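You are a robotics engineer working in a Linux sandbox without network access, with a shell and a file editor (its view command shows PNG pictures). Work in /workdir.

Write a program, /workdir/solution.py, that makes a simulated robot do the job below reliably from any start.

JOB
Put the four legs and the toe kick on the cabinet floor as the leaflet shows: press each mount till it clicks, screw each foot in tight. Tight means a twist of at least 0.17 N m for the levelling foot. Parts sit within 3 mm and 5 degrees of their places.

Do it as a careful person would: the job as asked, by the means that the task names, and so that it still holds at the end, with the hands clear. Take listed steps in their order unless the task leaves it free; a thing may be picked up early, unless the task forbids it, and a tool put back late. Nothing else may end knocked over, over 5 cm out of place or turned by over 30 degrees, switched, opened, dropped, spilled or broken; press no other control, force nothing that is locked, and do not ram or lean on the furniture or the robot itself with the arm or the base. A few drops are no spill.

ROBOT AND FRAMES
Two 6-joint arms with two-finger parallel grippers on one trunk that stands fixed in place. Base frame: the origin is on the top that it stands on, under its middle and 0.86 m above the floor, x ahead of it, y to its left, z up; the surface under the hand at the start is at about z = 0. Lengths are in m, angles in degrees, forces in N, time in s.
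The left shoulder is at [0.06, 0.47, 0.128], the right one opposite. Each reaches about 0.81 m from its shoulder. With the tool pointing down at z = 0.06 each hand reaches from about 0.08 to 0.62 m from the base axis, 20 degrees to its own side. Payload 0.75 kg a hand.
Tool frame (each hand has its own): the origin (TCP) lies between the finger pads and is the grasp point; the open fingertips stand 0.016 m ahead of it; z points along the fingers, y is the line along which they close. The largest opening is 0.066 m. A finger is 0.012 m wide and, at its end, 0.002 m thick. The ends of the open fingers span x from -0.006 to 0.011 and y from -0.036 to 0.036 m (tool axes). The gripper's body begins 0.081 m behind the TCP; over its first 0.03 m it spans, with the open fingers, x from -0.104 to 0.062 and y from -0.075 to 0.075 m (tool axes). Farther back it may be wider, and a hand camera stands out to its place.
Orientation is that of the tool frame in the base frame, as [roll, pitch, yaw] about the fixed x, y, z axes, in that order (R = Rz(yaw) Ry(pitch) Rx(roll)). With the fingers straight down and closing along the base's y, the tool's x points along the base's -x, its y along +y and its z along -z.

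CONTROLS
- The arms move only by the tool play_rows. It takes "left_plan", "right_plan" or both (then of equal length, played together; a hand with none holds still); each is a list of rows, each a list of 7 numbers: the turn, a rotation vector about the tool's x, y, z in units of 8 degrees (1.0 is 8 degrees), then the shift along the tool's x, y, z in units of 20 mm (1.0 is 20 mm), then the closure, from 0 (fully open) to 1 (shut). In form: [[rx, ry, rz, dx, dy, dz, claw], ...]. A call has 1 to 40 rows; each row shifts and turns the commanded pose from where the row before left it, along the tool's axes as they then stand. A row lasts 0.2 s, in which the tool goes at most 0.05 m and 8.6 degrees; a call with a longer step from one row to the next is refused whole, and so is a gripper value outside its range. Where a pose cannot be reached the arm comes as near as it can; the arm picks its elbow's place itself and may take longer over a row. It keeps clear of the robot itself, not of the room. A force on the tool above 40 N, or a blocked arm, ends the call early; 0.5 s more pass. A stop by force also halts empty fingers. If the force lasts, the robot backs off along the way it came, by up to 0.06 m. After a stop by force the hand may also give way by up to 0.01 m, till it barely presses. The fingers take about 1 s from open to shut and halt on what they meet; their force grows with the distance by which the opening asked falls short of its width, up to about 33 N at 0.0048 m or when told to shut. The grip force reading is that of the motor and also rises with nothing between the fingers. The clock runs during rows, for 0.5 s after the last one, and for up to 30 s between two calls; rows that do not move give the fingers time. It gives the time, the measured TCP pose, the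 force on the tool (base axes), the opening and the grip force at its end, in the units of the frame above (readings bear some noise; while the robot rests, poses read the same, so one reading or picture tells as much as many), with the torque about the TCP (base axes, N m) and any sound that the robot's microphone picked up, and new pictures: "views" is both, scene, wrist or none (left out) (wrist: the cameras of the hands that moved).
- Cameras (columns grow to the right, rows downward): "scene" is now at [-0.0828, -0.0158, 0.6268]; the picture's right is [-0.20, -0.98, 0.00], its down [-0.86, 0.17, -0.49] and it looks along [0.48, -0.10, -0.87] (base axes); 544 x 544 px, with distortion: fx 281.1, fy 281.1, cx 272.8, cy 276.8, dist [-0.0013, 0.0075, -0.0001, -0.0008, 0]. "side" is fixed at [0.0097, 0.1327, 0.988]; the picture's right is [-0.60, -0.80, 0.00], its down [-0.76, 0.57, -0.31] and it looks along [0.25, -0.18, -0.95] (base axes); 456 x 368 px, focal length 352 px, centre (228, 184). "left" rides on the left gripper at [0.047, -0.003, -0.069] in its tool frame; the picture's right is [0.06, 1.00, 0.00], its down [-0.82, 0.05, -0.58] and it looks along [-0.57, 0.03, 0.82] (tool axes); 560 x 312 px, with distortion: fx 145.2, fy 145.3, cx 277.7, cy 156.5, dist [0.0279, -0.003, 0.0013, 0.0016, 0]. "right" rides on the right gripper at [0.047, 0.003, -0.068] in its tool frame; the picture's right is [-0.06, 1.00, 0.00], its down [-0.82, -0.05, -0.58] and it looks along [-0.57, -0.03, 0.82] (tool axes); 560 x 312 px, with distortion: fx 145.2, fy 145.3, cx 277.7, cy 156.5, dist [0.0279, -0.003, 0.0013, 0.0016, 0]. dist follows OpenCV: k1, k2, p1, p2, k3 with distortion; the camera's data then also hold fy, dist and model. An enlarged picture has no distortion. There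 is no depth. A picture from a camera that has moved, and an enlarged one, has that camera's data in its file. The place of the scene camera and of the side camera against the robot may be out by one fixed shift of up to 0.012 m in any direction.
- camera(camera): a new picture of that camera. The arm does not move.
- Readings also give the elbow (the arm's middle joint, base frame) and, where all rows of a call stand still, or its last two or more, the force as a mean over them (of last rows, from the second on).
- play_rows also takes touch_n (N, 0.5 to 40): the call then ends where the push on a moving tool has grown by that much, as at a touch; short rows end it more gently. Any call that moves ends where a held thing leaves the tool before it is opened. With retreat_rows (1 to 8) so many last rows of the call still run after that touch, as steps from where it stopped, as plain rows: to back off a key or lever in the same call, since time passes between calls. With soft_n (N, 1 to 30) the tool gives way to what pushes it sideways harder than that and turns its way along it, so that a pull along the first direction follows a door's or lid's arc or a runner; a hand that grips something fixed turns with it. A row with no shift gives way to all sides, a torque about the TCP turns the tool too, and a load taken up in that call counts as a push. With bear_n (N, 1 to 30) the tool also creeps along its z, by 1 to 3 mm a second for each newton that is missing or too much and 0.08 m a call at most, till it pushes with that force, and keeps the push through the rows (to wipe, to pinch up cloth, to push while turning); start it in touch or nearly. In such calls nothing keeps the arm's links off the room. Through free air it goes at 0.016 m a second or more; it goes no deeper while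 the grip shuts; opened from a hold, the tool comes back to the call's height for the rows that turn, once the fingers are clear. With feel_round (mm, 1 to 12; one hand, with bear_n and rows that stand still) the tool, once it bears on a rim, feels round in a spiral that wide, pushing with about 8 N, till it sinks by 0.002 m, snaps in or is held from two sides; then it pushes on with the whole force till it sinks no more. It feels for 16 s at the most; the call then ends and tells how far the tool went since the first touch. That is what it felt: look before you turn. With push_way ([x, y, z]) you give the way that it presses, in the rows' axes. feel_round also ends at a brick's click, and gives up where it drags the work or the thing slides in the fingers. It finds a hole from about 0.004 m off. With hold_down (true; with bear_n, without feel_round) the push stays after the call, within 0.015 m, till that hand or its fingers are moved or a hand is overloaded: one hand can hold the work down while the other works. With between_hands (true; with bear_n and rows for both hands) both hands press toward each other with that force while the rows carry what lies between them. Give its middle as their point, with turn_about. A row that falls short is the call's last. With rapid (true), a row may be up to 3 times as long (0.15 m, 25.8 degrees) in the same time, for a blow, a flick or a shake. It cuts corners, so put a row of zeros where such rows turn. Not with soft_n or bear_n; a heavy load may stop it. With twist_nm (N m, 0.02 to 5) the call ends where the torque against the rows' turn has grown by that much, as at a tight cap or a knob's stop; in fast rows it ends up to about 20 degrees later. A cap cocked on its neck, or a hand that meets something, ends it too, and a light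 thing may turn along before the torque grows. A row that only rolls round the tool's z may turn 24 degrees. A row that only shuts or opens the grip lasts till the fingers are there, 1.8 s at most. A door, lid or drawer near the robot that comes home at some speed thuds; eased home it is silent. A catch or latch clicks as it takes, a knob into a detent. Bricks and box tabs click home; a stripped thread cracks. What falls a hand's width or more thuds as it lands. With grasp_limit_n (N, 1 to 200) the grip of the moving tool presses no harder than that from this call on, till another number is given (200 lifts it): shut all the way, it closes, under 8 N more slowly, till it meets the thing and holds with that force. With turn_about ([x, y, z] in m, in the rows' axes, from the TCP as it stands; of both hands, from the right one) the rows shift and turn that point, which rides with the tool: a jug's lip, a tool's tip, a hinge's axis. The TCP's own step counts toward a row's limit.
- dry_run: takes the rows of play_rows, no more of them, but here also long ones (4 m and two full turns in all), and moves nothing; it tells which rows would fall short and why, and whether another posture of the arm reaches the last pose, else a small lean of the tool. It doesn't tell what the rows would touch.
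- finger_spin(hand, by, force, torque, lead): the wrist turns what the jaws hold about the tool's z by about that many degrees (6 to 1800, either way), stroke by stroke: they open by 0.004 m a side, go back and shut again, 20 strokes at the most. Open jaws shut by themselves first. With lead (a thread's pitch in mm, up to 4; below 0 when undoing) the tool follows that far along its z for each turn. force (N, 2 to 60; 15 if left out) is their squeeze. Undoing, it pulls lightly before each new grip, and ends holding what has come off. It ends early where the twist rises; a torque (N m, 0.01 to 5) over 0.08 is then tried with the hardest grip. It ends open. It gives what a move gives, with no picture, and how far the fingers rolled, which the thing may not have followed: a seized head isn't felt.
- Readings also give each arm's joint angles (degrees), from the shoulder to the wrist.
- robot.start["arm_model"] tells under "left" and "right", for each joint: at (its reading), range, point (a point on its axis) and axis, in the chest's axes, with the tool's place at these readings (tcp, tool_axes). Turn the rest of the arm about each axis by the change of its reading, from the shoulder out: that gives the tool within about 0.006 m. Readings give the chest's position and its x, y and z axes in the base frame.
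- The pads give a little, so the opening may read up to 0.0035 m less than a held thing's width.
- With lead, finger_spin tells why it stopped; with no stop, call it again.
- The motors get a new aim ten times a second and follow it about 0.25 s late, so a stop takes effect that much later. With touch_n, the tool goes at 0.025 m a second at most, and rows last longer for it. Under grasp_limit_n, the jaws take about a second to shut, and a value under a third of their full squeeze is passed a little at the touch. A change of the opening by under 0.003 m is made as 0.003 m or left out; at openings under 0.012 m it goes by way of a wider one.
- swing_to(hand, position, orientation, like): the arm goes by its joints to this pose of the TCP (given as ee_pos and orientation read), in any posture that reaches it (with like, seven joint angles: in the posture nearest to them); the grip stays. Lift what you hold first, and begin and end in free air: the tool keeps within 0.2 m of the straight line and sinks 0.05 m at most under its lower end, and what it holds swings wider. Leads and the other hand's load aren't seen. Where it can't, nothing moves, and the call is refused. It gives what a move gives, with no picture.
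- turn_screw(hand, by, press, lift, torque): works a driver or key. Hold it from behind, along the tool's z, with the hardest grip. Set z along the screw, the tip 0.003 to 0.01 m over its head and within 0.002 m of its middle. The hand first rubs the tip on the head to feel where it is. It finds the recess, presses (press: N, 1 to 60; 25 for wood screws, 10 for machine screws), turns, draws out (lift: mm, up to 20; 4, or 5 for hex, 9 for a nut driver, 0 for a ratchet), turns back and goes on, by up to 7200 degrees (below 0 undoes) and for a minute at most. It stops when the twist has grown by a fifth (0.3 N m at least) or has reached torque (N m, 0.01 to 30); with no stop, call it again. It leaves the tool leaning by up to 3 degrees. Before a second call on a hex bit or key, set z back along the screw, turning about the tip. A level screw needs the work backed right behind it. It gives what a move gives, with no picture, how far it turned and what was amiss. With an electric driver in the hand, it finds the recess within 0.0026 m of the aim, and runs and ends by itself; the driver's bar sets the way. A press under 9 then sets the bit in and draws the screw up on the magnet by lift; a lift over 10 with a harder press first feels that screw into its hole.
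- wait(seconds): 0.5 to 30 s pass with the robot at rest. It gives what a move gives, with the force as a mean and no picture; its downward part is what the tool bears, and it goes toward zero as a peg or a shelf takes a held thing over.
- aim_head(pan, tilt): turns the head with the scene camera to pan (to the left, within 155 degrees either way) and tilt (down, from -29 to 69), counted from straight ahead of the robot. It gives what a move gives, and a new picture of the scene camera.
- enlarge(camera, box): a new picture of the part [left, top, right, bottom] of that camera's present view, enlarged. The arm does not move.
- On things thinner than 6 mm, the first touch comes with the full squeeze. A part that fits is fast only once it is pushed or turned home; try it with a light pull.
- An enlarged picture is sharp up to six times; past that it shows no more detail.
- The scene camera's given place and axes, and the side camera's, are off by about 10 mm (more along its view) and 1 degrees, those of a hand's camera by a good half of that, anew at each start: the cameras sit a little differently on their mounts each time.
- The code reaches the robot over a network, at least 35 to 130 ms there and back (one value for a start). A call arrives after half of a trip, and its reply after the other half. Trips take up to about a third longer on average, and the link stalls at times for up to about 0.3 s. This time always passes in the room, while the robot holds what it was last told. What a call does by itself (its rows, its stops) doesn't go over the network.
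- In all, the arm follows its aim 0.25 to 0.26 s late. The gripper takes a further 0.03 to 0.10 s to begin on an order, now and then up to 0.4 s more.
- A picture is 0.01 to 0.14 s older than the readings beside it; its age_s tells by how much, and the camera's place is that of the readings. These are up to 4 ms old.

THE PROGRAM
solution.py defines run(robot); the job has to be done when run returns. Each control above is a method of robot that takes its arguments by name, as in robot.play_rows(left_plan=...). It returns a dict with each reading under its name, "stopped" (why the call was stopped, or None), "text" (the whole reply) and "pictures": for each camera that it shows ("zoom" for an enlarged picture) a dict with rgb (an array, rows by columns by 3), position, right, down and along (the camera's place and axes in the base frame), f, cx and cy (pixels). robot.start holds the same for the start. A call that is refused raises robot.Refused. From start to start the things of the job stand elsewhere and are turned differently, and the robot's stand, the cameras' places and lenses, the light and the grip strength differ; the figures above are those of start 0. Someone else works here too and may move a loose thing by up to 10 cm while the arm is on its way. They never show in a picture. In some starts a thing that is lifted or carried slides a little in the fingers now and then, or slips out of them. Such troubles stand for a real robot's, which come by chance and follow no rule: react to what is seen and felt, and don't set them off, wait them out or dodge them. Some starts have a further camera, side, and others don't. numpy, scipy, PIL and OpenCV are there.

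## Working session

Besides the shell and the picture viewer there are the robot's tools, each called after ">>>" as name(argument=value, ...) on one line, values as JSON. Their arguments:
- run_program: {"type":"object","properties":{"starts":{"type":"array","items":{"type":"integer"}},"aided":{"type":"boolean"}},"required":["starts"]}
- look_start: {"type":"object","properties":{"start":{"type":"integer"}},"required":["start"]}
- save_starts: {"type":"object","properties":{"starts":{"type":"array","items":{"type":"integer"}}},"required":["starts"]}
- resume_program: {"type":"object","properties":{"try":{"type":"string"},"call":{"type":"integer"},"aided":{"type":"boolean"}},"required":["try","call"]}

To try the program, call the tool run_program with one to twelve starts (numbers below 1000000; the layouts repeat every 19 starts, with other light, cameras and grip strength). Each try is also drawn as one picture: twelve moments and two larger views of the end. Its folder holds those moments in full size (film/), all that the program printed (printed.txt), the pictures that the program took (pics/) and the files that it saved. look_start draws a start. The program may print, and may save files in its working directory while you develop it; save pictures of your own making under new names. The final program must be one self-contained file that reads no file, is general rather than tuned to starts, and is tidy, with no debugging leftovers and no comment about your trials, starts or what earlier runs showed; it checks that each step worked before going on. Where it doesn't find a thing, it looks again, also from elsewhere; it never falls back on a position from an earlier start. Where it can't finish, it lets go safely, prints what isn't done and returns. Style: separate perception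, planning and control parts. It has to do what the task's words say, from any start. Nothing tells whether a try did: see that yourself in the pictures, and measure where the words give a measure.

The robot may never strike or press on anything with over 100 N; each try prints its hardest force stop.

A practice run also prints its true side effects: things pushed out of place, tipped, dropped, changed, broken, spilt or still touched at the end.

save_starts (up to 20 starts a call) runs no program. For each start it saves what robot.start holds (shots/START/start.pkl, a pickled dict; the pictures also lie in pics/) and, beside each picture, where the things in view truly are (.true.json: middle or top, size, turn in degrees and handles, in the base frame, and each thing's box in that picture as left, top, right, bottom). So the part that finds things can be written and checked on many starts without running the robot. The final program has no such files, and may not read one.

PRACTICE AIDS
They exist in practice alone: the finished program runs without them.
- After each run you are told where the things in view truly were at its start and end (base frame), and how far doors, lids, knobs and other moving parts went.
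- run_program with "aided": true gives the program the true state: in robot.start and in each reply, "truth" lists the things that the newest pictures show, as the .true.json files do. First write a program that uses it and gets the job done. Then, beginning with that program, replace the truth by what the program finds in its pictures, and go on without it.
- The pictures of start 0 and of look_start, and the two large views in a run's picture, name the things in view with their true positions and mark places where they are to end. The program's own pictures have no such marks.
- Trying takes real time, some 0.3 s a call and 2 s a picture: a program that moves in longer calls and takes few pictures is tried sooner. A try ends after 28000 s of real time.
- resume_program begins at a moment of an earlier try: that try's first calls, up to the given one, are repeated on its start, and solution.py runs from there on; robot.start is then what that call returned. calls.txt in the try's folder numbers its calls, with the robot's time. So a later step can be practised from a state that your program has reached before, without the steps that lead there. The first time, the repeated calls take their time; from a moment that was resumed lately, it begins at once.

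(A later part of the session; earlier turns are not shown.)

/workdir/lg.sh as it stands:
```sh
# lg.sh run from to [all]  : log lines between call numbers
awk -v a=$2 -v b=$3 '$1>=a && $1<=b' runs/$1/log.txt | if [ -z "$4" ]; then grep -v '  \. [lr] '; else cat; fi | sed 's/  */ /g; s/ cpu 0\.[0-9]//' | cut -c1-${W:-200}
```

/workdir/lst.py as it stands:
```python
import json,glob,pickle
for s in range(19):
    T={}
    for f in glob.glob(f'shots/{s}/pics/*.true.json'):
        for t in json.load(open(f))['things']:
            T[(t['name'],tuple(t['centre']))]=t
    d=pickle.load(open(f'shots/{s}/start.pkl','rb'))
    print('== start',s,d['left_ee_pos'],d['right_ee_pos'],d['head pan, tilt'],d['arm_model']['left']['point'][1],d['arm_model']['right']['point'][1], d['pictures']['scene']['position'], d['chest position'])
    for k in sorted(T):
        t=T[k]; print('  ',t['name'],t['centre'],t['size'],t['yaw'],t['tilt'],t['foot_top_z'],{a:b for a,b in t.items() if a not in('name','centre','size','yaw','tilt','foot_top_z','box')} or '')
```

```bash
cd /workdir; cat src/50_finding.py src/40_edges.py
```

```text
# ----------------------------------------------------------------------------
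# Perception: finding things in a view of the whole table
# ----------------------------------------------------------------------------

# Middle and spread of log brightness, log red/green and log blue/green, measured against white.
PALETTE = {WHITE: ((-0.08, 0.0, 0.0), (0.17, 0.04, 0.045)),
           BLUE: ((-0.9, -0.47, 0.58), (0.4, 0.15, 0.15)),
           MAT: ((-1.15, -0.11, -0.04), (0.22, 0.05, 0.04)),
           WOOD: ((-0.6, 0.15, -0.32), (0.4, 0.07, 0.1)),
           DARK: ((-2.05, -0.05, 0.05), (0.33, 0.12, 0.12)),
           GREY: ((-0.9, -0.08, 0.075), (0.33, 0.05, 0.04)),
           PALE: ((-0.52, -0.03, 0.02), (0.2, 0.045, 0.05)),
           BLACK: ((-3.0, 0.0, 0.0), (0.5, 0.2, 0.2))}
WORK_AREA = np.array([[0.04, -0.5], [0.68, 0.5]])
DIRECTIONS = 8


def attitudes(shape, step):
    """Ways in which a shape may be turned, about step degrees apart; the first is upright."""
    if shape is KICK:
        return [rot_z(a) for a in rad(np.arange(0, 360, step / 4))]
    return [rot_z(a) @ rot_y(tilt) for tilt in rad(np.arange(0, 181, step))
            for a in np.linspace(0, 2 * np.pi, max(1, round(360 / step * np.sin(tilt))), endpoint=False)]


class Overview:
    """A picture of the table, halved in size and sorted into colours and edge directions."""

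    def __init__(self, picture):
        self.picture = picture
        small = picture.smooth[::2, ::2]
        self.size = np.array(small.shape[1::-1])
        near = picture.project(lattice(np.arange(0.1, 0.5, 0.005), np.arange(-0.3, 0.3, 0.005), [PANEL_Z]))
        samples = picture.colours(near[picture.holds(near)][None])[0]
        white = np.median(samples[samples.min(1) >= np.percentile(samples.min(1), 85)], 0)
        logs = np.log((small + 4) / (white + 4))
        traits = np.dstack([logs.mean(2), logs[..., 0] - logs[..., 1], logs[..., 2] - logs[..., 1]])
        odds = np.array([np.exp(-0.5 * (((traits - np.float32(middle)) / np.float32(spread)) ** 2).sum(2))
                         for middle, spread in PALETTE.values()])
        self.colours = odds / (odds.sum(0) + 0.003)
        self.colours[GREY] += self.colours[PALE]
        self.colours[PALE] = self.colours[GREY] + self.colours[WHITE]
        self.colours[DARK] += self.colours[BLACK]
        slopes = [cv2.Sobel(np.sqrt(small / white), cv2.CV_32F, *order) / 8 for order in ((1, 0), (0, 1))]
        strongest = (slopes[0] ** 2 + slopes[1] ** 2).argmax(2)[..., None]
        across, down = (np.take_along_axis(slope, strongest, 2)[..., 0] for slope in slopes)
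        strength, angle = np.minimum(np.hypot(across, down) / 0.035, 1), np.arctan2(down, across)
        edges = [cv2.blur(cv2.dilate(strength * np.cos(angle - k * np.pi / DIRECTIONS) ** 8, np.ones((3, 3))), (3, 3))
                 for k in range(DIRECTIONS)]
        self.maps = np.array([cv2.dilate(layer, np.ones((2, 2))) for layer in self.colours] + edges, np.float32)

    def pixels(self, points):
        return self.picture.project(points) / 2

    def look_up(self, layers, pixels):
        at = np.clip(np.rint(pixels).astype(int), 0, self.size - 1)
        return self.maps[layers, at[..., 1], at[..., 0]]

    def flat_thing(self, shape, z, yaws):
        """The level pose at which the shape's plan best matches the colours."""
        cell = 0.005
        xs, ys = (np.arange(low - 0.1, high + 0.1, cell) for low, high in WORK_AREA.T)
        pixels = self.pixels(lattice(xs, ys, [z])).reshape(len(xs), len(ys), 2)
        span = np.arange(-70, 71) * cell
        offsets = lattice(span, span, [0]).reshape(len(span), len(span), 3)
        best = (-np.inf, None)
        for yaw in yaws:
            local = offsets @ rot_z(yaw)
            score = sum(cv2.filter2D(self.look_up(colour, pixels), -1, weight, borderType=cv2.BORDER_CONSTANT)
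                        for colour, weight in shape.plan(local[..., 0], local[..., 1]).items())
            i, j = np.unravel_index(score.argmax(), score.shape)
            if score[i, j] > best[0]:
                best = score[i, j], frame(rot_z(yaw), [xs[i], ys[j], z])
        return best[1]

    def places(self, shape, allowed):
        """The pixels at which the shape's colours and edges show, the best first."""
        pixels = lattice(np.arange(0, self.size[0], 2), np.arange(0, self.size[1], 2), [0])[:, :2].astype(int)
        places = self.picture.on_level(2 * pixels, MAT_Z + 0.9 * shape.half)
        likely = cv2.blur(sum(self.colours[colour] for colour in shape.skin), (17, 17))[pixels[:, 1], pixels[:, 0]]
        keep = allowed(places) & (likely > (0.15 if shape is KICK else 0.35))
        pixels, places, scores = pixels[keep], places[keep], np.zeros(keep.sum())
        cells, turns = (places[:, :2] // 0.15) @ [1, 100], attitudes(shape, 22.5)
        for cell in np.unique(cells):
            here = cells == cell
            scores[here] = np.max([self.match(shape, frame(turn, places[here].mean(0)), pixels[here])
                                   for turn in turns], 0)
        found = []
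        while len(found) < 40 and scores.max(initial=0) > 0.1:
            found.append(pixels[scores.argmax()])
            scores[norm(places - places[scores.argmax()], axis=1) < 0.022] = 0
        return found

    def guesses(self, shape, pixel):
        """A few different poses at which the shape matches round the pixel."""
        pixels = pixel + lattice(np.arange(-7, 8), np.arange(-7, 8), [0])[:, :2].astype(int)
        places = self.picture.on_level(2 * pixels, MAT_Z + 0.9 * shape.half)
        turns = np.array(attitudes(shape, 15))
        scores = np.array([self.match(shape, frame(turn, places.mean(0)), pixels) for turn in turns])
        merit, axes = scores.max(1), turns[:, :, 0 if shape is KICK else 2]
        picks = {0}
        for _ in range(4):
            k = merit.argmax()
            picks.add(k)
            merit *= 1 - 0.04 * (axes @ axes[k] > 0.85)
            merit[k] = 0
        return [frame(turns[k], places[scores[k].argmax()]) for k in picks if scores[k].max() > 0.7 * scores.max()]

    def match(self, shape, pose, pixels):
        """How well the shape, looking as it does at this pose, matches at each of the pixels."""
        pose, edges, (spots, colours) = shape.sketch(pose, self.picture.eye)
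        middle, stride = self.pixels(pose[:3, 3]), np.array([1, self.size[0]])

        def mean(layers, points, where):
            offsets = layers * self.size.prod() + np.rint(self.pixels(apply(pose, points)) - middle).astype(int) @ stride
            return self.maps.take((where @ stride)[:, None] + offsets, mode='clip').mean(1)

        score = np.min([mean(colour, spots[colours == colour], pixels)
                        for colour in shape.skin if (colours == colour).sum() > 3], 0)
        fair = score > 0.35
        if fair.any():
            points, tangents = (values[::2] for values in edges[:2])
            along = self.pixels(apply(pose, points + 1e-4 * tangents)) - self.pixels(apply(pose, points))
            directions = np.rint(np.arctan2(along[:, 0], -along[:, 1]) * DIRECTIONS / np.pi).astype(int) % DIRECTIONS
            score[fair] *= mean(len(PALETTE) + directions, points, pixels[fair]) * (len(points) / 80) ** 0.15
        return score * fair

    def colour_share(self, body, occluders):
        """The share of the body's skin that shows the right colour, and the share that is in sight."""
        spots, colours = body.shape.spots(apply(inverse(body.pose), self.picture.eye))
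        spots = apply(body.pose, spots)
        seen = ~hidden(spots, self.picture.eye, occluders)
        right = self.look_up(colours, self.pixels(spots))
        shares = [right[seen & (colours == colour)] for colour in body.shape.skin]
        return min([share.mean() for share in shares if len(share) > 3], default=0), seen.mean()

    def lacks(self, body, things):
        """Whether a body that should be in sight does not show."""
        others = [thing for thing in things if not thing.same(body)]
        fit = locate(body.shape, [guess(body.pose, 0.0025, 1.5)], [self.picture], others, 10, (0.003, 0.002, 0.0015))
        colour, in_sight = self.colour_share(Body(body.shape, fit.pose), others)
        return in_sight > 0.35 and fit.share * colour < 0.25

    def stands_out(self, body):
        """Near 1 if the body's main colour ends at its outline, less if it goes on all round."""
        pixels = self.pixels(body.points)
        ways = circle(1, 0, 24)[0][:, :2]
        halo = pixels[(pixels @ ways.T).argmax(0)] + 4 * ways
        return min(1, 1.4 - self.look_up(next(iter(body.shape.skin)), halo).mean())


def resting(shape, pose, eye, grounds):
    """The pose, moved along the line of sight to the nearest place where the shape rests on a ground."""
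    ray, points = pose[:3, 3] - eye, apply(pose, shape.points)

    def depth(ground, ways):
        return ground.shape.pieces[0].distance(apply(inverse(ground.pose), points + ways[..., None] * ray))

    landings = []
    for ground in grounds:
        ways = (ground.place[2] - points[:, 2]) / ray[2]
        landings += sorted(ways[depth(ground, ways) < 0.0005])[:1]
    return shifted(pose, ray * min(landings, key=lambda way: abs(way) + sum(
        depth(ground, np.array(way)).min() < -0.005 for ground in grounds)))


def plausibility(body):
    """Most things stand upright, and a tube that neither stands nor lies needs something to lean on."""
    tilt = tilt_of(body.pose)
    if body.shape is TUBE:
        return 1.0 if tilt < 7 else 0.85 if abs(tilt - 90) < 8 else 0.7
    return 1.0 if tilt < (4 if body.shape is KICK else 13) else 0.85


def overlap(body, other):
    """Whether two bodies take up the same room."""
    return (norm(body.place - other.place) < 0.024 or (other.distance(body.points) < -0.001).mean() > 0.12
            or (body.distance(other.points) < -0.001).mean() > 0.12)


class Search:
    """Finds the loose things on and round the board in an overview.

    The clearest are taken first; what they explain or hide is left out of the further search."""

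    def __init__(self, overview, table):
        self.overview, self.picture, self.table = overview, overview.picture, table
        self.known, self.found, self.rated = table.assembly[1:], [], []

    def allowed(self, places):
        beyond = abs(apply(inverse(self.table.board.pose), places)[:, :2]) - BOARD.HALF
        return (beyond.max(1) < 0.13) & (np.hypot(places[:, 0] - 0.04, abs(places[:, 1]) - 0.47) > 0.125)

    def missing(self, shape):
        counted = *self.known, *self.found, *self.table.held.values()
        return max(0, FITTINGS[shape].count - sum(body.shape is shape for body in counted))

    def judged(self, shape, pose, reaches=(0.003, 0.003, 0.002, 0.0015)):
        others = self.known + self.found
        pose = pose @ FLIP if shape is TUBE and tilt_of(pose) > 100 else pose
        pose, share, count = fit_pose(shape, guess(pose, [0.02, 0.02, 0.006], 17), [self.picture], reaches, others)
        body = Body(shape, resting(shape, pose, self.picture.eye, self.table.grounds))
        colour, in_sight = self.overview.colour_share(body, others)
        ghosts = sum(ghost.shape is shape and norm(ghost.place - body.place) < 0.02 for ghost in self.table.ghosts)
        body.quality = (share * colour * (count / 120) ** 0.2 * min(2 * in_sight, 1)
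                        * self.overview.stands_out(body) * plausibility(body) * 0.8 ** ghosts)
        return body

    def accept(self, bar):
        while True:
            self.rated = [body for body in self.rated if self.missing(body.shape) and body.quality > 0.2
                          and not any(overlap(body, other) for other in self.known + self.found)]
            best = max(self.rated, key=lambda body: body.quality, default=None)
            if best is None or best.quality < bar:
                return
            self.found.append(best)
            self.rated = [self.judged(body.shape, body.pose, (0.003, 0.0015))
                          if best.hides(body.points, self.picture.eye).any() else body
                          for body in self.rated if not overlap(body, best)]

    def polish(self):
        """Fits the most promising of the doubtful finds again, from a few poses near by."""
        scatter = np.random.default_rng(len(self.rated)).normal(size=(4, 6)) * np.repeat([0.002, 0.1], 3)
        self.rated += [self.judged(body.shape, twisted(body.pose, draw), (0.005, 0.003, 0.002, 0.0015))
                       for body in sorted(self.rated, key=lambda body: -body.quality)[:10] for draw in scatter]

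    def out_of_sight(self, body):
        points = body.points
        seen = ~hidden(points, self.picture.eye, self.known + self.found)
        return (seen & self.picture.holds(self.picture.project(points))).mean() < 0.6

    def run(self, expected):
        """Returns the things found. Expected ones that are out of sight are taken to be still there."""
        self.rated = [self.judged(body.shape, body.pose) for body in expected]
        self.accept(0.38)
        self.found += [body for body in expected if self.missing(body.shape) and self.out_of_sight(body)
                       and not any(overlap(body, other) for other in self.found)]
        queues = {shape: self.overview.places(shape, self.allowed) for shape in FITTINGS if self.missing(shape)}
        for batch, bar in ((1, 0.58), (5, 0.48), (14, 0.3)):
            taken = [self.overview.pixels(body.place) for body in self.known + self.found]
            for shape, queue in queues.items():
                queue = [pixel for pixel in queue if all(norm(pixel - other) > 8 for other in taken)]
                count = self.missing(shape) and self.missing(shape) + batch
                self.rated += [self.judged(shape, resting(shape, pose, self.picture.eye, self.table.grounds))
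                               for pixel in queue[:count] for pose in self.overview.guesses(shape, pixel)]
                queues[shape] = queue[count:]
            self.accept(0.58)
            self.polish()
            self.accept(bar)
        return self.found


# ----------------------------------------------------------------------------
# Perception: pictures and fitting shapes to their edges
# ----------------------------------------------------------------------------

def camera_pose(data):
    u, _, v = np.linalg.svd(np.column_stack([data['right'], data['down'], data['along']]))
    return frame(u @ v, data['position'])


class Picture:
    """A picture without distortion and the pose that it was taken from."""

    def __init__(self, data, pose=None):
        self.rgb = np.asarray(data['rgb'])
        self.smooth = cv2.GaussianBlur(self.rgb.astype(np.float32), (0, 0), 0.9)
        self.size = np.array(self.rgb.shape[1::-1])
        self.focal = data['f']
        self.centre = np.array([data['cx'], data['cy']]) - 0.5
        self.pose = camera_pose(data) if pose is None else pose
        self.grain = max(0.3, 0.55 * np.percentile(norm(np.diff(self.smooth[::4, ::2], axis=1), axis=2), 35))

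    @property
    def eye(self):
        return self.pose[:3, 3]

    def local(self, points):
        return (points - self.eye) @ self.pose[:3, :3]

    def project(self, points):
        local = self.local(points)
        return self.centre + self.focal * local[..., :2] / np.maximum(local[..., 2:], 1e-3)

    def holds(self, pixels, margin=3):
        return ((pixels > margin) & (pixels < self.size - 1 - margin)).all(-1)

    def rays(self, pixels):
        flat = (np.asarray(pixels, float) - self.centre) / self.focal
        return np.concatenate([flat, np.ones(flat.shape[:-1] + (1,))], -1) @ self.pose[:3, :3].T

    def on_level(self, pixels, z):
        rays = self.rays(pixels)
        return self.eye + rays * (z - self.eye[2]) / rays[..., 2:]

    def colours(self, pixels):
        grid = pixels.reshape(len(pixels), -1, 2).astype(np.float32)
        found = cv2.remap(self.smooth, grid, None, cv2.INTER_LINEAR, borderMode=cv2.BORDER_REPLICATE)
        return found.reshape(pixels.shape[:-1] + (3,))

    def edges_near(self, points, tangents, signs, reach, length):
        """Finds the edge next to each point, within reach pixels, and how far it stands out of the grain.

        A sign of 1 asks for an edge that is darker to the left of the tangent."""
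        pixels = self.project(points)
        along = unit(self.project(points + 1e-4 * tangents) - pixels)
        across = np.c_[-along[:, 1], along[:, 0]]
        steps, spans = np.arange(-reach - 2, reach + 3), np.linspace(-length, length, 3 if length < 2 else 5)
        profile = self.colours(pixels[:, None, None] + steps[None, :, None, None] * across[:, None, None]
                               + spans[None, None, :, None] * along[:, None, None]).mean(2)
        slope = (profile[:, 2:] - profile[:, :-2]) / 2
        strength = np.where(slope.sum(2) * signs[:, None] < 0, 0, norm(slope, axis=2))
        contrast = strength / np.sqrt(profile[:, 1:-1].mean(2) + 8)
        before, here, after = contrast[:, :-2], contrast[:, 1:-1], contrast[:, 2:]
        offsets = steps[2:-2] + 0.5 * (before - after) / np.minimum(before - 2 * here + after, -1e-6)
        merit = np.where((here >= before) & (here > after),
                         np.sqrt(here) * np.exp(-0.5 * (offsets / (0.8 * reach + 0.5)) ** 2), 0)
        rows, best = np.arange(len(points)), merit.argmax(1)
        found = merit[rows, best] > 0
        return (pixels + across * np.where(found, offsets[rows, best], 0)[:, None], across,
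                strength[rows, best + 1] * found / self.grain)


def stitch(wide, tiles, focal):
    """Joins enlarged pictures into one, each brought to the brightness of the wide picture."""
    corners = np.array([(np.array([u, v]) - tile.centre) * focal / tile.focal
                        for tile in tiles for u, v in ((0, 0), tile.size - 1)])
    centre, size = -corners.min(0), np.ptp(corners, axis=0).astype(int)

    def resampled(picture, values, border):
        scale = focal / picture.focal
        warp = np.c_[scale * np.eye(2), centre - scale * picture.centre]
        return cv2.warpAffine(values, warp, tuple(int(n) for n in size), borderMode=border)

    coarse = resampled(wide, wide.rgb.astype(np.float32), cv2.BORDER_REPLICATE)
    total, weights = coarse * 1e-4, np.full(coarse.shape[:2], 1e-4, np.float32)
    for tile in tiles:
        fine = resampled(tile, tile.rgb.astype(np.float32), cv2.BORDER_REPLICATE)
        ramps = [np.minimum(np.arange(n), np.arange(n)[::-1]).clip(0, 20) / 20 for n in tile.size[::-1]]
        weight = resampled(tile, np.outer(*ramps).astype(np.float32), cv2.BORDER_CONSTANT)
        fair = (weight > 0.5) & (fine.max(2) < 240) & (coarse.min(2) > 25) & (fine.min(2) > 25)
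        gain = np.median(coarse[fair] / fine[fair], 0) if fair.sum() > 100 else 1
        total += fine * gain * weight[..., None]
        weights += weight
    rgb = (total / weights[..., None]).clip(0, 255).astype(np.uint8)
    return Picture({'rgb': rgb, 'f': focal, 'cx': centre[0] + 0.5, 'cy': centre[1] + 0.5}, wide.pose)


TRUST = 0.1
Guess = namedtuple('Guess', 'pose spread')
Fit = namedtuple('Fit', 'pose share count')


def guess(pose, shifts, turns, pivot=None):
    """A pose that may be off by shifts along, and turns (degrees) about, the axes of a pivot."""
    pivot = frame(None, pose[:3, 3]) if pivot is None else pivot
    axes, lever, turns = pivot[:3, :3], pose[:3, 3] - pivot[:3, 3], rad(turns)
    return Guess(pose, np.block([[axes * shifts, np.cross(axes.T, lever).T * turns], [np.zeros((3, 3)), axes * turns]]))


def find_edges(shape, pose, picture, reach, occluders):
    """Pairs the edge points of a shape that are in sight with edges of the picture, within a reach in metres."""
    points, tangents, signs = shape.edges(apply(inverse(pose), picture.eye))
    world = apply(pose, points)
    seen = picture.holds(picture.project(world)) & (picture.local(world)[:, 2] > 0.02)
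    seen[seen] = ~hidden(world[seen], picture.eye, occluders)
    if seen.sum() < 3:
        return None
    world, tangents = world[seen], tangents[seen] @ pose[:3, :3].T
    scale = picture.focal / np.median(picture.local(world)[:, 2])
    pixels, across, strength = picture.edges_near(
        world, tangents, signs[seen], int(np.clip(reach * scale, 2, 60)), np.clip(0.0012 * scale, 1.5, 4))
    breadth = norm(np.cross(tangents, unit(world - picture.eye)), axis=1)
    return picture, points[seen], pixels, across, breadth, np.clip((strength - 1.6) / 3, 0, 1), max(0.25 * reach * scale, 0.35)


def fit_pose(shape, prior, pictures, reaches, occluders=(), start=None):
    """Moves a shape from a guess until its edges lie on those in the pictures, sought within each reach in turn."""
    pose, firmness = prior.pose if start is None else start, np.linalg.inv(prior.spread @ prior.spread.T)
    for reach in reaches:
        matches = list(filter(None, (find_edges(shape, pose, picture, reach, occluders) for picture in pictures)))
        if not matches:
            return Fit(prior.pose, 0.0, 0)
        for _ in range(4):
            normal, pull = firmness, -firmness @ difference(pose, prior.pose)
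            count = sought = 0
            for picture, points, pixels, across, breadth, weight, sigma in matches:
                world = apply(pose, points)
                local = picture.local(world)
                miss = ((picture.project(world) - pixels) * across).sum(1) / sigma
                gradient = np.c_[across, -(across * local[:, :2]).sum(1) / local[:, 2]]
                gradient = gradient @ picture.pose[:3, :3].T * picture.focal / (local[:, 2:] * sigma)
                jacobian = np.c_[gradient, np.cross(world - pose[:3, 3], gradient)]
                trust = TRUST * breadth * weight / (1 + (miss / 1.5) ** 2) ** 2
                normal = normal + jacobian.T @ (jacobian * trust[:, None])
                pull = pull - jacobian.T @ (trust * miss)
                count, sought = count + breadth @ ((abs(miss) < 2.5) & (weight > 0.3)), sought + breadth.sum()
            pose = twisted(pose, np.linalg.solve(normal, pull))
    return Fit(pose, count / sought, count)


def locate(shape, guesses, pictures, occluders, tries, reaches=(0.005, 0.003, 0.0015, 0.0008)):
    """The best of several fits that begin scattered round the guesses."""
    occluders = [body for body in occluders if any(
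        body.hides(apply(guesses[0].pose, shape.points), picture.eye).any() for picture in pictures)]
    scatter = np.random.default_rng(0).normal(size=(tries, 6))
    scatter[0] = 0
    best, best_merit = Fit(guesses[0].pose, 0.0, 0), 0
    for k, draw in enumerate(scatter):
        for prior in guesses:
            fit = fit_pose(shape, prior, pictures, reaches, occluders, twisted(prior.pose, prior.spread @ draw))
            surprise = norm(np.linalg.solve(prior.spread, difference(fit.pose, prior.pose)))
            merit = fit.share * fit.count ** 0.5 * np.exp(-0.004 * surprise ** 2)
            if merit > best_merit:
                best, best_merit = fit, merit
        if best.share > 0.92 - 0.015 * k:
            break
    return best
```

```bash
cd /workdir; python footlog.py 031_start{3,4,5,8,10,12,13,17,6,15} 2>&1 | tail -50; cat footlog.py
```

```text
start3 488 to go: 1080(8.7) 753(6.4) 431(3.8) 107(1.3) -1(0.2) 0(0.2) -16(0.0) -15(-0.1) -15(-0.2)
start3 592 to go: 1080(8.6) 754(6.3) 431(3.7) 104(1.3) 18(0.2) 15(-0.1) 1(-0.3) 1(0.0) 1(-0.0)
start3 703 to go: 1080(9.4) 752(6.8) 424(4.3) 94(1.4) 0(0.4) 0(0.3) 0(0.5)
start3 804 to go: 1080(10.7) 755(7.0) 430(4.0) 105(1.5) 20(0.4) 19(0.3) 17(0.2) 3(0.3) 2(0.1) 2(0.4)
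start4 495 to go: 1080(8.9) 753(6.2) 429(3.3) 108(0.6) 16(-0.1) 10(-0.2) 9(-0.3) 9(-0.5) 0(-0.5) 0(-0.6) 0(-0.4)
start4 618 to go: 1080(9.0) 753(6.7) 427(4.0) 102(1.2) 16(0.3) 16(0.2) 0(0.1) 0(0.2) 0(0.1)
start4 716 to go: 1080(8.8) 757(7.1) 434(3.9) 107(1.0) 17(0.1) 16(0.1) 1(0.2) 0(0.3) 0(-0.3)
start4 844 to go: 1080(8.9) 808(6.5) 481(3.8) 156(1.4) 16(0.2) 16(-0.1) 7(-0.5) 7(-0.1) 0(-0.4) 0(-0.3) 0(-0.5)
start5 527 to go: 1080(9.5) 751(6.6) 422(4.0) 94(1.6) 5(0.0) 0(0.4) 0(0.5)
start5 613 to go: 1080(9.1) 757(6.6) 434(4.5) 113(1.3) 22(0.4) 17(0.5) 10(0.1) 9(-0.1) 9(0.3) 5(-0.8) 0(0.1) 0(0.5)
start5 739 to go: 1080(9.5) 754(6.8) 431(3.7) 111(1.5) 3(0.3) 3(0.2) -9(-0.1) -9(-0.1) -9(0.0)
start5 844 to go: 1080(9.0) 757(6.5) 434(3.7) 112(1.1) 20(0.0) 14(0.2) 15(0.1) 9(0.0) 3(0.0) 3(-0.2)
start8 499 to go: 1080(9.7) 751(7.0) 422(4.2) 93(1.7) -7(0.9) -15(0.7) -15(0.7)
start8 590 to go: 1080(8.7) 755(5.9) 428(3.6) 102(0.6) 21(0.1) 3(-0.3) 4(-0.3) 4(-0.5)
start8 688 to go: 1080(9.0) 755(7.0) 431(4.2) 108(1.5) 18(0.7) 0(0.3) 0(0.4) 0(0.3)
start8 784 to go: 1080(8.7) 756(6.5) 436(3.6) 113(1.3) 14(-0.1) 14(0.1) 13(-0.1) 0(-0.2) 2(-0.1) 2(-0.4)
start10 553 to go: 1080(8.5) 752(6.1) 423(3.2) 94(0.5) 0(-0.3) 1(0.1) 4(0.4) 4(-0.3)
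start10 653 to go: 1080(9.4) 754(6.6) 431(4.0) 106(1.7) 16(0.6) 16(0.4) 2(0.4) 1(0.1) 1(0.3) 5(0.3) 0(0.2) 0(0.3)
start10 801 to go: 1080(9.6) 755(6.7) 428(4.0) 104(1.3) 16(0.6) 16(0.7) 3(0.3) 0(0.2) 0(0.4)
start10 942 to go: 1080(8.7) 757(6.4) 441(4.0) 151(1.6) 20(0.3) 1(0.4) 2(0.1) 0(0.1) 1(0.2) 0(-0.1) 0(0.2) 1(-0.2) 1(0.1) 0(0.2) 0(0.0) 2(-0.0) 2(-0.0)
start12 510 to go: 1080(9.2) 750(6.7) 422(4.0) 92(1.2) 5(0.5) -1(0.7) -1(0.4)
start12 601 to go: 1080(9.2) 753(6.8) 424(4.1) 96(1.5) -7(0.5) -9(0.5) -9(0.4)
start12 688 to go: 1080(9.4) 753(6.7) 426(4.0) 100(1.4) 15(0.4) 0(0.5) 0(0.3) 0(0.0)
start12 785 to go: 1080(9.3) 756(6.7) 430(3.9) 106(1.2) 11(0.4) -1(0.1) -1(0.4) -1(0.2) -1(0.2) -1(0.3) -2(0.4) -2(0.1)
start13 539 to go: 1080(9.0) 752(6.3) 422(4.1) 92(0.9) 9(0.2) 1(-0.2) 1(0.1) 1(-0.1)
start13 640 to go: 1080(9.4) 752(6.8) 423(4.4) 94(1.4) 7(0.6) 6(0.7) 0(0.8) 0(0.5) 0(0.3)
start13 735 to go: 1080(8.6) 755(6.3) 429(3.6) 102(1.1) 15(-0.1) 14(-0.0) 0(0.1) 0(-0.0) 0(-0.4) 0(-0.1) 0(-0.5)
start13 855 to go: 1080(9.2) 760(6.8) 437(4.1) 201(2.1) 3(0.3) -14(-0.1) -15(-0.0) -15(0.2) -15(-0.0) -15(0.1) -11(0.1) -14(-0.0) -14(0.0)
start17 572 to go: 1080(9.3) 755(7.2) 437(4.0) 113(1.4) 21(0.7) 12(0.3) 1(0.1) 1(0.5) 0(0.2) 0(0.3) 0(0.1)
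start17 701 to go: 1080(8.7) 754(6.1) 434(3.3) 109(1.4) 2(0.1) 1(-0.3) 2(-0.4) -1(0.0) 0(-0.5) 0(-0.5)
start17 830 to go: 1080(8.1) 755(5.4) 435(2.7) 112(-0.1) 17(-1.0) 0(-1.0) 0(-1.1) 1(-1.0) 1(-1.3)
start17 943 to go: 1080(9.1) 757(6.1) 432(3.6) 231(1.9) 18(0.1) 17(-0.3) 0(0.1) 0(-0.1) 0(-0.2)
start6 533 to go: 1080(8.6) 754(5.9) 428(3.1) 102(0.7) 20(-0.2) 9(-0.5) 9(-0.5) -1(-0.7) 0(-0.7) 0(-1.2)
start6 649 to go: 1080(9.0) 758(7.0) 465(4.0) 139(1.3) 17(0.7) 7(0.0) 1(-0.0) 1(0.3) 1(0.1)
start6 769 to go: 1080(8.6) 755(6.4) 431(4.0) 108(1.1) 18(0.4) 15(0.3) 4(-0.1) 0(0.4) 0(-0.0)
start15 523 to go: 1080(8.6) 754(6.5) 428(4.0) 105(1.1) 17(0.1) 3(0.1) 3(-0.2) 3(-0.2) -1(-0.3) 0(0.2) 0(-0.4)
start15 668 to go: 1080(9.2) 758(6.7) 437(4.3) 118(1.4) 23(0.8) 12(0.2) 6(0.2) 6(0.4) 1(0.1) 0(0.2) 0(0.5)
start15 787 to go: 1080(9.1) 753(6.3) 424(3.5) 95(0.8) 10(-0.2) 1(0.2) 0(-1.3) 0(-0.5) 2(-4.7) 2(0.4) 2(2.9) 2(1.4)
# per foot: rel yaw (foot - tube) history, deg to go = (drop-in rel - rel) with sign
import devrun,glob,sys,numpy as np
from devrun import *
for run in sys.argv[1:]:
  H={}
  for f in sorted(glob.glob('runs/%s/ov/*_foot.pkl'%run)):
    D=load(f); T=D['truth']
    if not T or D['who']!='at_placed': continue
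    for t in T:
        if 'foot' in t['name'] and .11<t['centre'][2]<.126 and norm(np.array(t['centre'][:2])-D['pose'][:2,3])<.03:
            y=[u['yaw'] for u in T if 'tube' in u['name'] and norm(np.array(u['centre'][:2])-t['centre'][:2])<.02]
            key=min([k for k in H if norm(np.array(k)-t['centre'][:2])<.04],default=tuple(t['centre'][:2]))
            if y: H.setdefault(key,[]).append((int(f[-13:-9]),(t['yaw']-y[0])%360,t['centre'][2]*1000,D['pose'][2,3]*1000,y[0]))
  for k,h in H.items():
    r0=h[0][1]; out=[]
    for n,r,z,zs,y in h:
        a=(r-r0+180)%360-180; a+=360*round(((z-114)*120-a)/360); s='%d(%.1f)'%(a,zs-114)
        if not out or out[-1].split('(')[0]!=s.split('(')[0] or 1: out.append(s)
    print(run[4:],h[0][0],'to go:',' '.join(out[1:]))
```

```bash
cd /workdir; grep -n 'TROUBLE\|force' runs/031_start15/log.txt | cut -c1-200 | head -30; cat runs/031_start15/printed.txt | head -30
```

```text
937: 619  706.1         . r 25 [ 467.4 -328.1   70.3] 10.7° q6 -135 F [ -0.1   0.1 -11.2] tz 0.19 gap 51.0 stopped in row 3 (right hand): the force on the tool passed its limit at 40 N (the readings a
938: 619  706.1       !! TROUBLE the right arm did not get where it should
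939: 619  706.1     !! TROUBLE the right arm did not get where it should
940: 619  706.1   !! TROUBLE the right arm did not get where it should
967: 633  731.4       !! TROUBLE the cabinet floor is not where it was
968: 633  731.4     !! TROUBLE the cabinet floor is not where it was
969: 633  731.4   !! TROUBLE the cabinet floor is not where it was
1301: 847 1043.3   !! TROUBLE the foot is not in its seat
1346: 873 1081.6   !! TROUBLE the foot is not in its seat
1373: 888 1108.6     !! TROUBLE the foot is not in its seat
1374: 888 1108.6   !! TROUBLE the foot is not in its seat
1397: 901 1132.1     !! TROUBLE the foot is not in its seat
1398: 901 1132.1   !! TROUBLE the foot is not in its seat
1421: 914 1155.8     !! TROUBLE the foot is not in its seat
1422: 914 1155.8   !! TROUBLE the foot is not in its seat
1444: 926 1181.6   !! TROUBLE the foot is not where it was
1485: 950 1217.3     !! TROUBLE the tube is not in its seat
1486: 950 1217.3   !! TROUBLE the tube is not in its seat
1509: 962 1239.7   !! TROUBLE the tube is not where it was
1536: 976 1262.2   !! TROUBLE the tube is not where it was
Trouble: the right arm did not get where it should.
Trouble: the cabinet floor is not where it was.
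Trouble: the foot is not in its seat.
Trouble: the foot is not in its seat.
Trouble: the foot is not in its seat.
Trouble: the foot is not in its seat.
Trouble: the foot is not in its seat.
Trouble: the foot is not where it was.
Trouble: the tube is not in its seat.
Trouble: the tube is not where it was.
Trouble: the tube is not where it was.
mount: done
tube: 1 not fitted
toe kick: done
foot: 2 not fitted
```

```bash
cd /workdir; W=330 sh lg.sh 031_start15 600 636 all | cut -c1-260
```

```text
 600 680.9 . r 5 [ 319.6 -138.2 134.4] 1.0° q6 -165 F [-0.2 -2.7 16.1] tz -0.09 gap 50.6 
 601 682.0 . r 6 [ 319.9 -139.2 134.5] 1.1° q6 -155 F [-1.3 0. 0.5] tz -0.19 gap 50.6 stopped in row 3 (right hand): the torque grew by the amount asked; the commanded pose is now the measured one 
 601 682.0 relax 
 602 683.0 . r 2 [ 319.8 -139.1 134.6] 1.1° q6 -156 F [0.9 1.7 0.7] tz -0.1 gap 50.6 
 602 683.0 grip 0.066 
 603 683.9 . r 1 [ 320. -139.2 134.6] 1.2° q6 -156 F [1.4 1.8 0.4] tz -0.11 gap 65.6 
 604 684.9 . r 2 [ 320.4 -138.5 134.6] 1.4° q6 -165 F [ 0.2 0.1 -0.1] tz -0.08 gap 65.6 
 605 684.9 LOC at_placed foot share 0.72/82 at [ 318.4 -139.7 114.2] tilt 0.6 d [-0.8 0.6 0.5] 0.6° TRUE [ 336. -139. 114.] tilt 0 yaw 3.0 err [-17.6 -0.7 0.2]
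 605 684.9 withdraw right [0.0, 0.0, 0.05] 
 606 686.9 . r 6 [ 319.5 -139.4 183.7] 0.8° q6 -165 F [-1.2 -0.6 -3.3] tz -0.04 gap 65.6 
 606 686.9 check_seat right foot0 
 607 686.9 LOC at_panel panel share 0.89/93 at [274.7 -39.6 31.9] tilt 0.1 d [-0. 0.5 -0.1] 0.1° TRUE [291. -39. 23.] tilt 0 yaw -90.0 err [-16.3 -0.6 -0.1]
 608 686.9 LOC at_placed foot share 0.71/82 at [ 318.3 -139.6 113.6] tilt 0.2 d [-1.1 0. -0.3] 0.2° TRUE [ 336. -139. 114.] tilt 0 yaw 3.0 err [-17.7 -0.6 -0.4]
 608 686.9 == STEP foot home 10 placed 10
 608 686.9 pick [foot@[405. 156. 30.]/1° foot@[ 475. -326. 31.]/4° foot@[506. 214. 22.]/65°] [foot1 foot2 foot3] 
 608 686.9 plan pick Move(0.7 right [ 476.9 -325.7 52.8]/4°/-34 66 [foot@[ 475. -326. 31.]/4° foot@[ 0. 0. 22.]/179°])
 609 691.3 . r 14 [ 483.6 -320.6 131.9] 4.4° q6 -130 F [-9.8 -2.2 -1.9] tz 0.07 gap 65.6 
 610 691.3 LOC at_loose foot share 0.67/79 at [ 474.2 -325. 31.7] tilt 0.2 d [-1.1 0.6 0.8] 0.2° TRUE [ 491. -323. 32.] tilt 6 yaw -29.0 err [-16.8 -2. -0.3]
 610 691.3 LOC at_loose foot share 0.82/95 at [ 472.5 -324.6 30.6] tilt 6.3 d [-1.7 0.4 -1.1] 6.1° cpu 2.1 TRUE [ 491. -323. 32.] tilt 6 yaw -29.0 err [-18.5 -1.6 -1.4]
 610 691.3 plan pick Move(0.6 right [ 474.9 -325. 52.5]/6°/-29 66 [foot@[ 472. -325. 31.]/6° foot@[ 0. 0. 22.]/179°])
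 611 695.5 . r 5 [ 479.1 -325.4 85.2] 6.6° q6 -136 F [1. 0.5 3.5] tz -0.1 gap 65.6 
 612 695.5 LOC at_loose foot share 0.66/77 at [ 473.9 -324.4 31.4] tilt 0.2 d [1.4 0.2 0.8] 0.2° TRUE [ 491. -323. 32.] tilt 6 yaw -29.0 err [-17.1 -1.4 -0.6]
 612 695.5 LOC at_loose foot share 0.83/97 at [ 472.8 -324.4 30.9] tilt 5.9 d [-1.2 0. -0.6] 5.7° cpu 1.6 TRUE [ 491. -323. 32.] tilt 6 yaw -29.0 err [-18.2 -1.4 -1.1]
 612 695.5 close_in right [ 475.1 -324.7 52.7]/6°/-29 
 612 695.5 approach [ 475.1 -324.7 52.7]/6°/-29 [0.004, -0.001, 0.035] 3 0.001 
 613 698.5 . r 2 [ 478.5 -327.3 76.9] 6.1° q6 -135 F [ 1.6 -0.9 3.9] tz 0.08 gap 65.6 
 614 699.6 . r 3 [ 477.2 -324.2 64. ] 6.2° q6 -136 F [ 1.6 -0.2 2.3] tz -0.09 gap 65.6 
 615 700.8 . r 3 [ 475.3 -324.3 51.8] 6.2° q6 -135 F [ 1.2 -0.2 3.4] tz 0.07 gap 65.6 
 615 700.8 grip 0 
 616 702.4 . r 1 [ 474.6 -324.5 50.8] 6.3° q6 -135 F [-2.9 -1.1 1.5] tz -0.06 gap 50.7 
 616 702.4 withdraw right [0.0, 0.0, 0.06] 
 617 704.4 . r 7 [ 469.1 -326.9 77. ] 10.3° q6 -134 F [ 14.7 4.6 -25.3] tz -0.11 gap 51.0 
 618 704.4 LOC in_hand foot share 0.69/79 at [ 465.8 -326.6 54.8] tilt 4.5 d [ 0.6 0.6 -0.5] 5.8° TRUE [ 485. -326. 56.] tilt 3 yaw -28.0 err [-19.2 -0.6 -1.2]
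 618 704.4 == STEP foot home 10 placed 10
 618 704.4 deliver right [foot1 foot2 foot3] 
 618 704.4 plan put Move(0.2 right [ 195.4 -137.9 136.1]/5°/14 66 foot2)
 618 704.4 insert right Move(0.2 right [ 195.4 -137.9 136.1]/5°/14 66 foot2) 
 618 704.4 line_up right foot2 [ 195.4 -137.9 136.1]/5°/14 
 619 706.1 . r 25 [ 467.4 -328.1 70.3] 10.7° q6 -135 F [ -0.1 0.1 -11.2] tz 0.19 gap 51.0 stopped in row 3 (right hand): the force on the tool passed its limit at 40 N (the readings are from after the stop); the commanded pose is now the measured one 
 619 706.1 !! TROUBLE the right arm did not get where it should
 619 706.1 !! TROUBLE the right arm did not get where it should
 619 706.1 !! TROUBLE the right arm did not get where it should
 619 706.1 back_off 
 619 706.1 relax 
 620 707.0 . r 2 [ 467.9 -328. 69.7] 10.6° q6 -135 F [ 0.3 0.6 -11.9] tz -0.22 gap 51.0 
 620 707.0 withdraw right [0.0, 0.0, 0.05] 
 621 708.8 . r 6 [ 465.7 -327.5 100.9] 13.6° q6 -135 F [ 4.2 1.7 -22.8] tz 0.04 gap 51.0 
 621 708.8 take_stock foot 
 622 714.9 . r 28 [ 212.7 -427.6 292.9] 3.6° q6 -0 F [3.4 1.8 3. ] tz 0.11 gap 51.0 
 631 716.0 LOC panel_in panel share 0.96/96 at [268.4 -41.6 32. ] tilt 0.0 d [-6.4 -2. 0. ] 0.0° TRUE [285. -41. 23.] tilt 0 yaw -91.0 err [-16.6 -0.6 0. ]
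 631 716.0 LOC lacks tube share 0.93/105 at [ 185.7 -139.3 78.2] tilt 0.4 d [ 0.1 -0.1 -0.3] 0.2° TRUE [ 203. -140. 78.] tilt 0 yaw -90.0 err [-17.3 0.7 0.2]
 631 716.0 SEAT tube@[ 186. -139. 78.]/0° share 0.92 colour 0.66 sight 0.86 
 631 716.0 LOC lacks tube share 0.95/108 at [191.4 60.5 78.2] tilt 0.2 d [ 0.4 0.1 -0.3] 0.5° TRUE [207. 61. 78.] tilt 0 yaw -125.0 err [-15.6 -0.5 0.2]
 631 716.0 SEAT tube@[191. 60. 78.]/0° share 0.96 colour 0.58 sight 0.86 
 631 716.0 LOC lacks toe kick share 0.93/127 at [314.8 -42.7 70.2] tilt 1.3 d [ 0.7 -0.2 0.2] 0.3° TRUE [345. -43. 72.] tilt 0 yaw -91.0 err [-15.7 -0. -1.4]
 631 716.0 SEAT toe kick@[314. -42. 70.]/1° share 0.93 colour 0.97 sight 0.70 
 631 716.0 LOC lacks foot share 0.85/100 at [ 310.6 -142.6 114.7] tilt 0.4 d [ 0.5 -0.4 0.9] 0.3° TRUE [ 328. -142. 114.] tilt 0 yaw 1.0 err [-17.4 -0.6 0.7]
 631 716.0 SEAT foot@[ 310. -142. 114.]/0° share 0.85 colour 0.69 sight 1.00 
 631 716.0 SEARCH cpu 6.3 panel [268.4 -41.6 32. ]/179°/-91 TRUE [285. -41. 23.] tilt 0 yaw -91.0 err [-16.6 -0.6 0. ]
 631 716.0 foot@[403. 152. 30.]/1° q 0.77 TRUE [417. 152. 32.] tilt 0 yaw -90.0 err [-14.3 -0. -1.6]
 631 716.0 foot@[492. 207. 31.]/54° q 0.37 TRUE [524. 213. 17.] tilt 49 yaw 166.0 err [-31.5 -6.3 13.9]
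 631 716.0 == STEP foot home 10 placed 10
 631 716.0 deliver right [foot1 foot2 foot3] 
 631 716.0 plan put Move(0.7 right [190.3 58.7 136.3]/5°/-121 66 foot3)
 631 716.0 insert right Move(0.7 right [190.3 58.7 136.3]/5°/-121 66 foot3) 
 631 716.0 line_up right foot3 [190.3 58.7 136.3]/5°/-121 
 632 731.4 . r 25 [238.5 56.3 163.5] 4.8° q6 10 F [ -4.9 -15.3 -4.5] tz 0.07 gap 51.0 
 633 731.4 LOC at_panel panel share 0.41/11 at [268.3 -41.4 32. ] tilt 0.0 d [-0.1 0.2 0. ] 0.0° TRUE [285. -41. 23.] tilt 0 yaw -91.0 err [-16.7 -0.4 0. ]
 633 731.4 !! TROUBLE the cabinet floor is not where it was
 633 731.4 !! TROUBLE the cabinet floor is not where it was
 633 731.4 !! TROUBLE the cabinet floor is not where it was
 633 731.4 back_off 
 633 731.4 relax 
 634 732.7 . r 2 [238.4 56.3 163.5] 4.8° q6 10 F [0.6 1. 0.8] tz 0.01 gap 51.0 
 634 732.7 withdraw right [0.0, 0.0, 0.05] 
 635 734.0 . r 4 [237.9 54.2 186. ] 4.2° q6 10 F [ -3.2 -10.1 -5.3] tz 0.14 gap 51.0 
 635 734.0 take_stock foot 
 636 739.6 . r 25 [ 224.6 -425.6 286.7] 0.6° q6 -3 F [3.6 2.3 4.5] tz -0.12 gap 51.0 
```

```bash
cd /workdir; ls runs/031_start15 runs/031_start15/film | head -40; sed -n 615,622p runs/031_start15/calls.txt | cut -c1-300; ls runs/031_start15/ov | awk -F_ '$1>=590 && $1<=640'; grep -n "NEIGHBOURS\|ROOM" -A12 src/20_shapes.py | tail -50; python lst.py 15 | head -40
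```

```text
runs/031_start15:
calls.txt
ck
core_used.py
film
film.png
log.txt
ov
pics
printed.txt
solution.py

runs/031_start15/film:
00_0s.png
01_66s.png
02_116s.png
03_184s.png
04_285s.png
05_440s.png
06_580s.png
07_741s.png
08_915s.png
09_1093s.png
10_1194s.png
11_1269s.png
615 700.8 s play_rows
616 702.4 s play_rows
617 704.4 s play_rows
618 704.4 s enlarge
619 706.1 s play_rows
620 707.0 s play_rows
621 708.8 s play_rows
622 714.9 s play_rows
0595_foot.pkl
0605_foot.pkl
0607_panel.pkl
0608_foot.pkl
0610_foot.pkl
0612_foot.pkl
0618_foot.pkl
0631_survey.jpg
0631_survey.pkl
0633_panel.pkl
265:NEIGHBOURS = Shape('leaflet and door beside the board',
266-                   [Block([[-1, 0, 0.727], [0, 1, 0], [0, -1, 0], [0, 0, 1], [1, 0, 0]],
267-                          [-0.207, 0.25, 0.24, 0.255, 0.42]),
268-                    Block.box([-0.16, 0.358, -MAT_Z], [0.14, 0.83, 0.005])])
269:ROOM = Shape('table and mast', [Block([UP], [0]), Ring(0.045, 0, 0.02, centre=(0.03, 0)),
270-                                Ring(0.022, 0, 0.15, centre=(0.02, 0)), Ring(0.035, 0.15, 0.7, centre=(-0.01, 0))])
271-
272-# How many there are, the width where they are gripped, the height of their origin over the panel
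273-# when they are home, how far above that they enter, and the tilts in which they can be set down.
274-Fitting = namedtuple('Fitting', 'count width seat travel rests')
275-FITTINGS = {MOUNT: Fitting(4, 0.04, 0.009, 0.0105, (0, 27, 110)),
276-            TUBE: Fitting(4, 0.0296, 0.0462, 0.021, (0, 90)),
277-            KICK: Fitting(1, 0.012, 0.04, 0.043, (0,)),
278-            FOOT: Fitting(4, 0.0504, 0.082, 0.0195, (0, 50))}
279-# The gripper's widest opening, and how far its fingertips and the middles of its pads lie ahead of the tool's origin.
280-FULL_GAP, FINGERTIP, PAD = 0.066, 0.016, 0.011
281-
== start 0 [0.2878, 0.0157, 0.2242] [0.3094, -0.2822, 0.3223] [-11.5, 60.9] [0.06, 0.47, 0.0] [0.06, -0.47, 0.0] [-0.0828 -0.0158  0.6268] [0.0, -0.0001, 0.1281]
   cabinet floor panel [0.291, -0.09, 0.023] [0.28, 0.24, 0.018] -90.0 0 [0.014, 0.032] 
   leg mount [0.15, 0.121, 0.027] [0.056, 0.056, 0.039] -136.0 50 [-0.016, 0.069] 
   leg mount [0.203, -0.287, 0.035] [0.056, 0.056, 0.039] -90.0 0 [0.015, 0.054] 
   leg mount [0.205, -0.364, 0.034] [0.056, 0.056, 0.039] 117.0 27 [-0.001, 0.069] 
   leg mount [0.277, 0.193, 0.036] [0.056, 0.056, 0.039] -88.0 3 [0.015, 0.057] 
   leg tube [0.258, 0.117, 0.054] [0.03, 0.03, 0.08] -136.0 0 [0.014, 0.094] 
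   leg tube [0.28, -0.284, 0.054] [0.03, 0.03, 0.08] -117.0 0 [0.014, 0.094] 
   leg tube [0.341, -0.283, 0.054] [0.03, 0.03, 0.08] -33.0 0 [0.014, 0.094] 
   leg tube [0.36, 0.101, 0.054] [0.03, 0.03, 0.08] 120.0 0 [0.014, 0.094] 
   levelling foot [0.409, 0.187, 0.03] [0.052, 0.052, 0.032] 35.0 0 [0.014, 0.046] 
   levelling foot [0.419, -0.287, 0.032] [0.052, 0.052, 0.032] -90.0 0 [0.016, 0.048] 
   levelling foot [0.419, 0.107, 0.032] [0.052, 0.052, 0.032] -90.0 0 [0.016, 0.048] 
   levelling foot [0.473, -0.348, 0.032] [0.052, 0.052, 0.032] -90.0 0 [0.016, 0.048] 
   plinth legs kit board [0.335, -0.09, 0.018] [0.6, 0.34, 0.036] -90.0 0 [0.0, 0.036] 
   plinth legs leaflet [0.623, -0.094, 0.133] [0.42, 0.193, 0.265] -92.0 0 [0.0, 0.265] 
   toe kick [0.463, -0.09, 0.054] [0.28, 0.057, 0.08] -90.0 0 [0.014, 0.094] 
== start 1 [0.3331, 0.1173, 0.2614] [0.3212, -0.1443, 0.227] [-7.3, 62.6] [0.06, 0.47, 0.0] [0.06, -0.47, 0.0] [-0.0846 -0.0096  0.6244] [-0.0001, -0.0002, 0.1283]
   cabinet floor panel [0.238, -0.03, 0.023] [0.28, 0.24, 0.018] -180.0 0 [0.014, 0.032] 
   leg mount [0.148, -0.267, 0.02] [0.056, 0.056, 0.039] -155.0 8 [-0.005, 0.045] 
   leg mount [0.181, 0.202, 0.034] [0.056, 0.056, 0.039] -2.0 2 [0.013, 0.054] 
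   leg mount [0.257, -0.298, 0.035] [0.056, 0.056, 0.039] -90.0 0 [0.015, 0.054] 
   leg mount [0.257, 0.218, 0.035] [0.056, 0.056, 0.039] -90.0 0 [0.015, 0.054] 
   leg tube [0.351, 0.232, 0.054] [0.03, 0.03, 0.08] 145.0 0 [0.014, 0.094] 
   leg tube [0.356, 0.156, 0.054] [0.03, 0.03, 0.08] -106.0 0 [0.014, 0.094] 
   leg tube [0.365, -0.298, 0.054] [0.03, 0.03, 0.08] -90.0 0 [0.014, 0.094] 
   leg tube [0.504, -0.267, 0.054] [0.03, 0.03, 0.08] -150.0 0 [0.014, 0.094] 
   levelling foot [0.419, -0.237, 0.032] [0.052, 0.052, 0.032] -90.0 0 [0.016, 0.048] 
   levelling foot [0.419, 0.157, 0.032] [0.052, 0.052, 0.032] -90.0 0 [0.016, 0.048] 
   levelling foot [0.435, -0.314, 0.031] [0.052, 0.052, 0.032] -96.0 4 [0.013, 0.049] 
   levelling foot [0.473, 0.218, 0.032] [0.052, 0.052, 0.032] -90.0 0 [0.016, 0.048] 
   plinth legs kit board [0.335, -0.04, 0.018] [0.6, 0.34, 0.036] -90.0 0 [0.0, 0.036] 
   plinth legs leaflet [0.635, -0.04, 0.133] [0.42, 0.193, 0.265] -90.0 0 [0.0, 0.265] 
   toe kick [0.462, -0.04, 0.054] [0.28, 0.057, 0.08] -90.0 0 [0.014, 0.094] 
== start 2 [0.3278, 0.1323, 0.2262] [0.2933, -0.1976, 0.2932] [-2.9, 55.1] [0.06, 0.47, 0.0] [0.06, -0.47, 0.0] [-0.0726 -0.0045  0.6352] [-0.0001, -0.0002, 0.128]
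   cabinet floor panel [0.341, -0.04, 0.023] [0.28, 0.24, 0.018] -90.0 0 [0.014, 0.032] 
   leg mount [0.197, 0.159, 0.02] [0.056, 0.056, 0.039] 99.0 27 [-0.012, 0.052] 
   leg mount [0.221, -0.286, 0.034] [0.056, 0.056, 0.039] -142.0 0 [0.014, 0.053] 
   leg mount [0.294, 0.279, 0.024] [0.056, 0.056, 0.039] -168.0 39 [-0.013, 0.061] 
   leg mount [0.361, -0.307, 0.034] [0.056, 0.056, 0.039] -60.0 27 [-0.001, 0.069] Traceback (most recent call last):
  File "/workdir/lst.py", line 8, in <module>
    print('== start',s,d['left_ee_pos'],d['right_ee_pos'],d['head pan, tilt'],d['arm_model']['left']['point'][1],d['arm_model']['right']['point'][1], d['pictures']['scene']['position'], d['chest position'])
    ~~~~~^^^^^^^^^^^^^^^^^^^^^^^^^^^^^^^^^^^^^^^^^^^^^^^^^^^^^^^^^^^^^^^^^^^^^^^^^^^^^^^^^^^^^^^^^^^^^^^^^^^^^^^^^^^^^^^^^^^^^^^^^^^^^^^^^^^^^^^^^^^^^^^^^^^^^^^^^^^^^^^^^^^^^^^^^^^^^^^^^^^^^^^^^^^^^^^^^^^^^
BrokenPipeError: [Errno 32] Broken pipe
```

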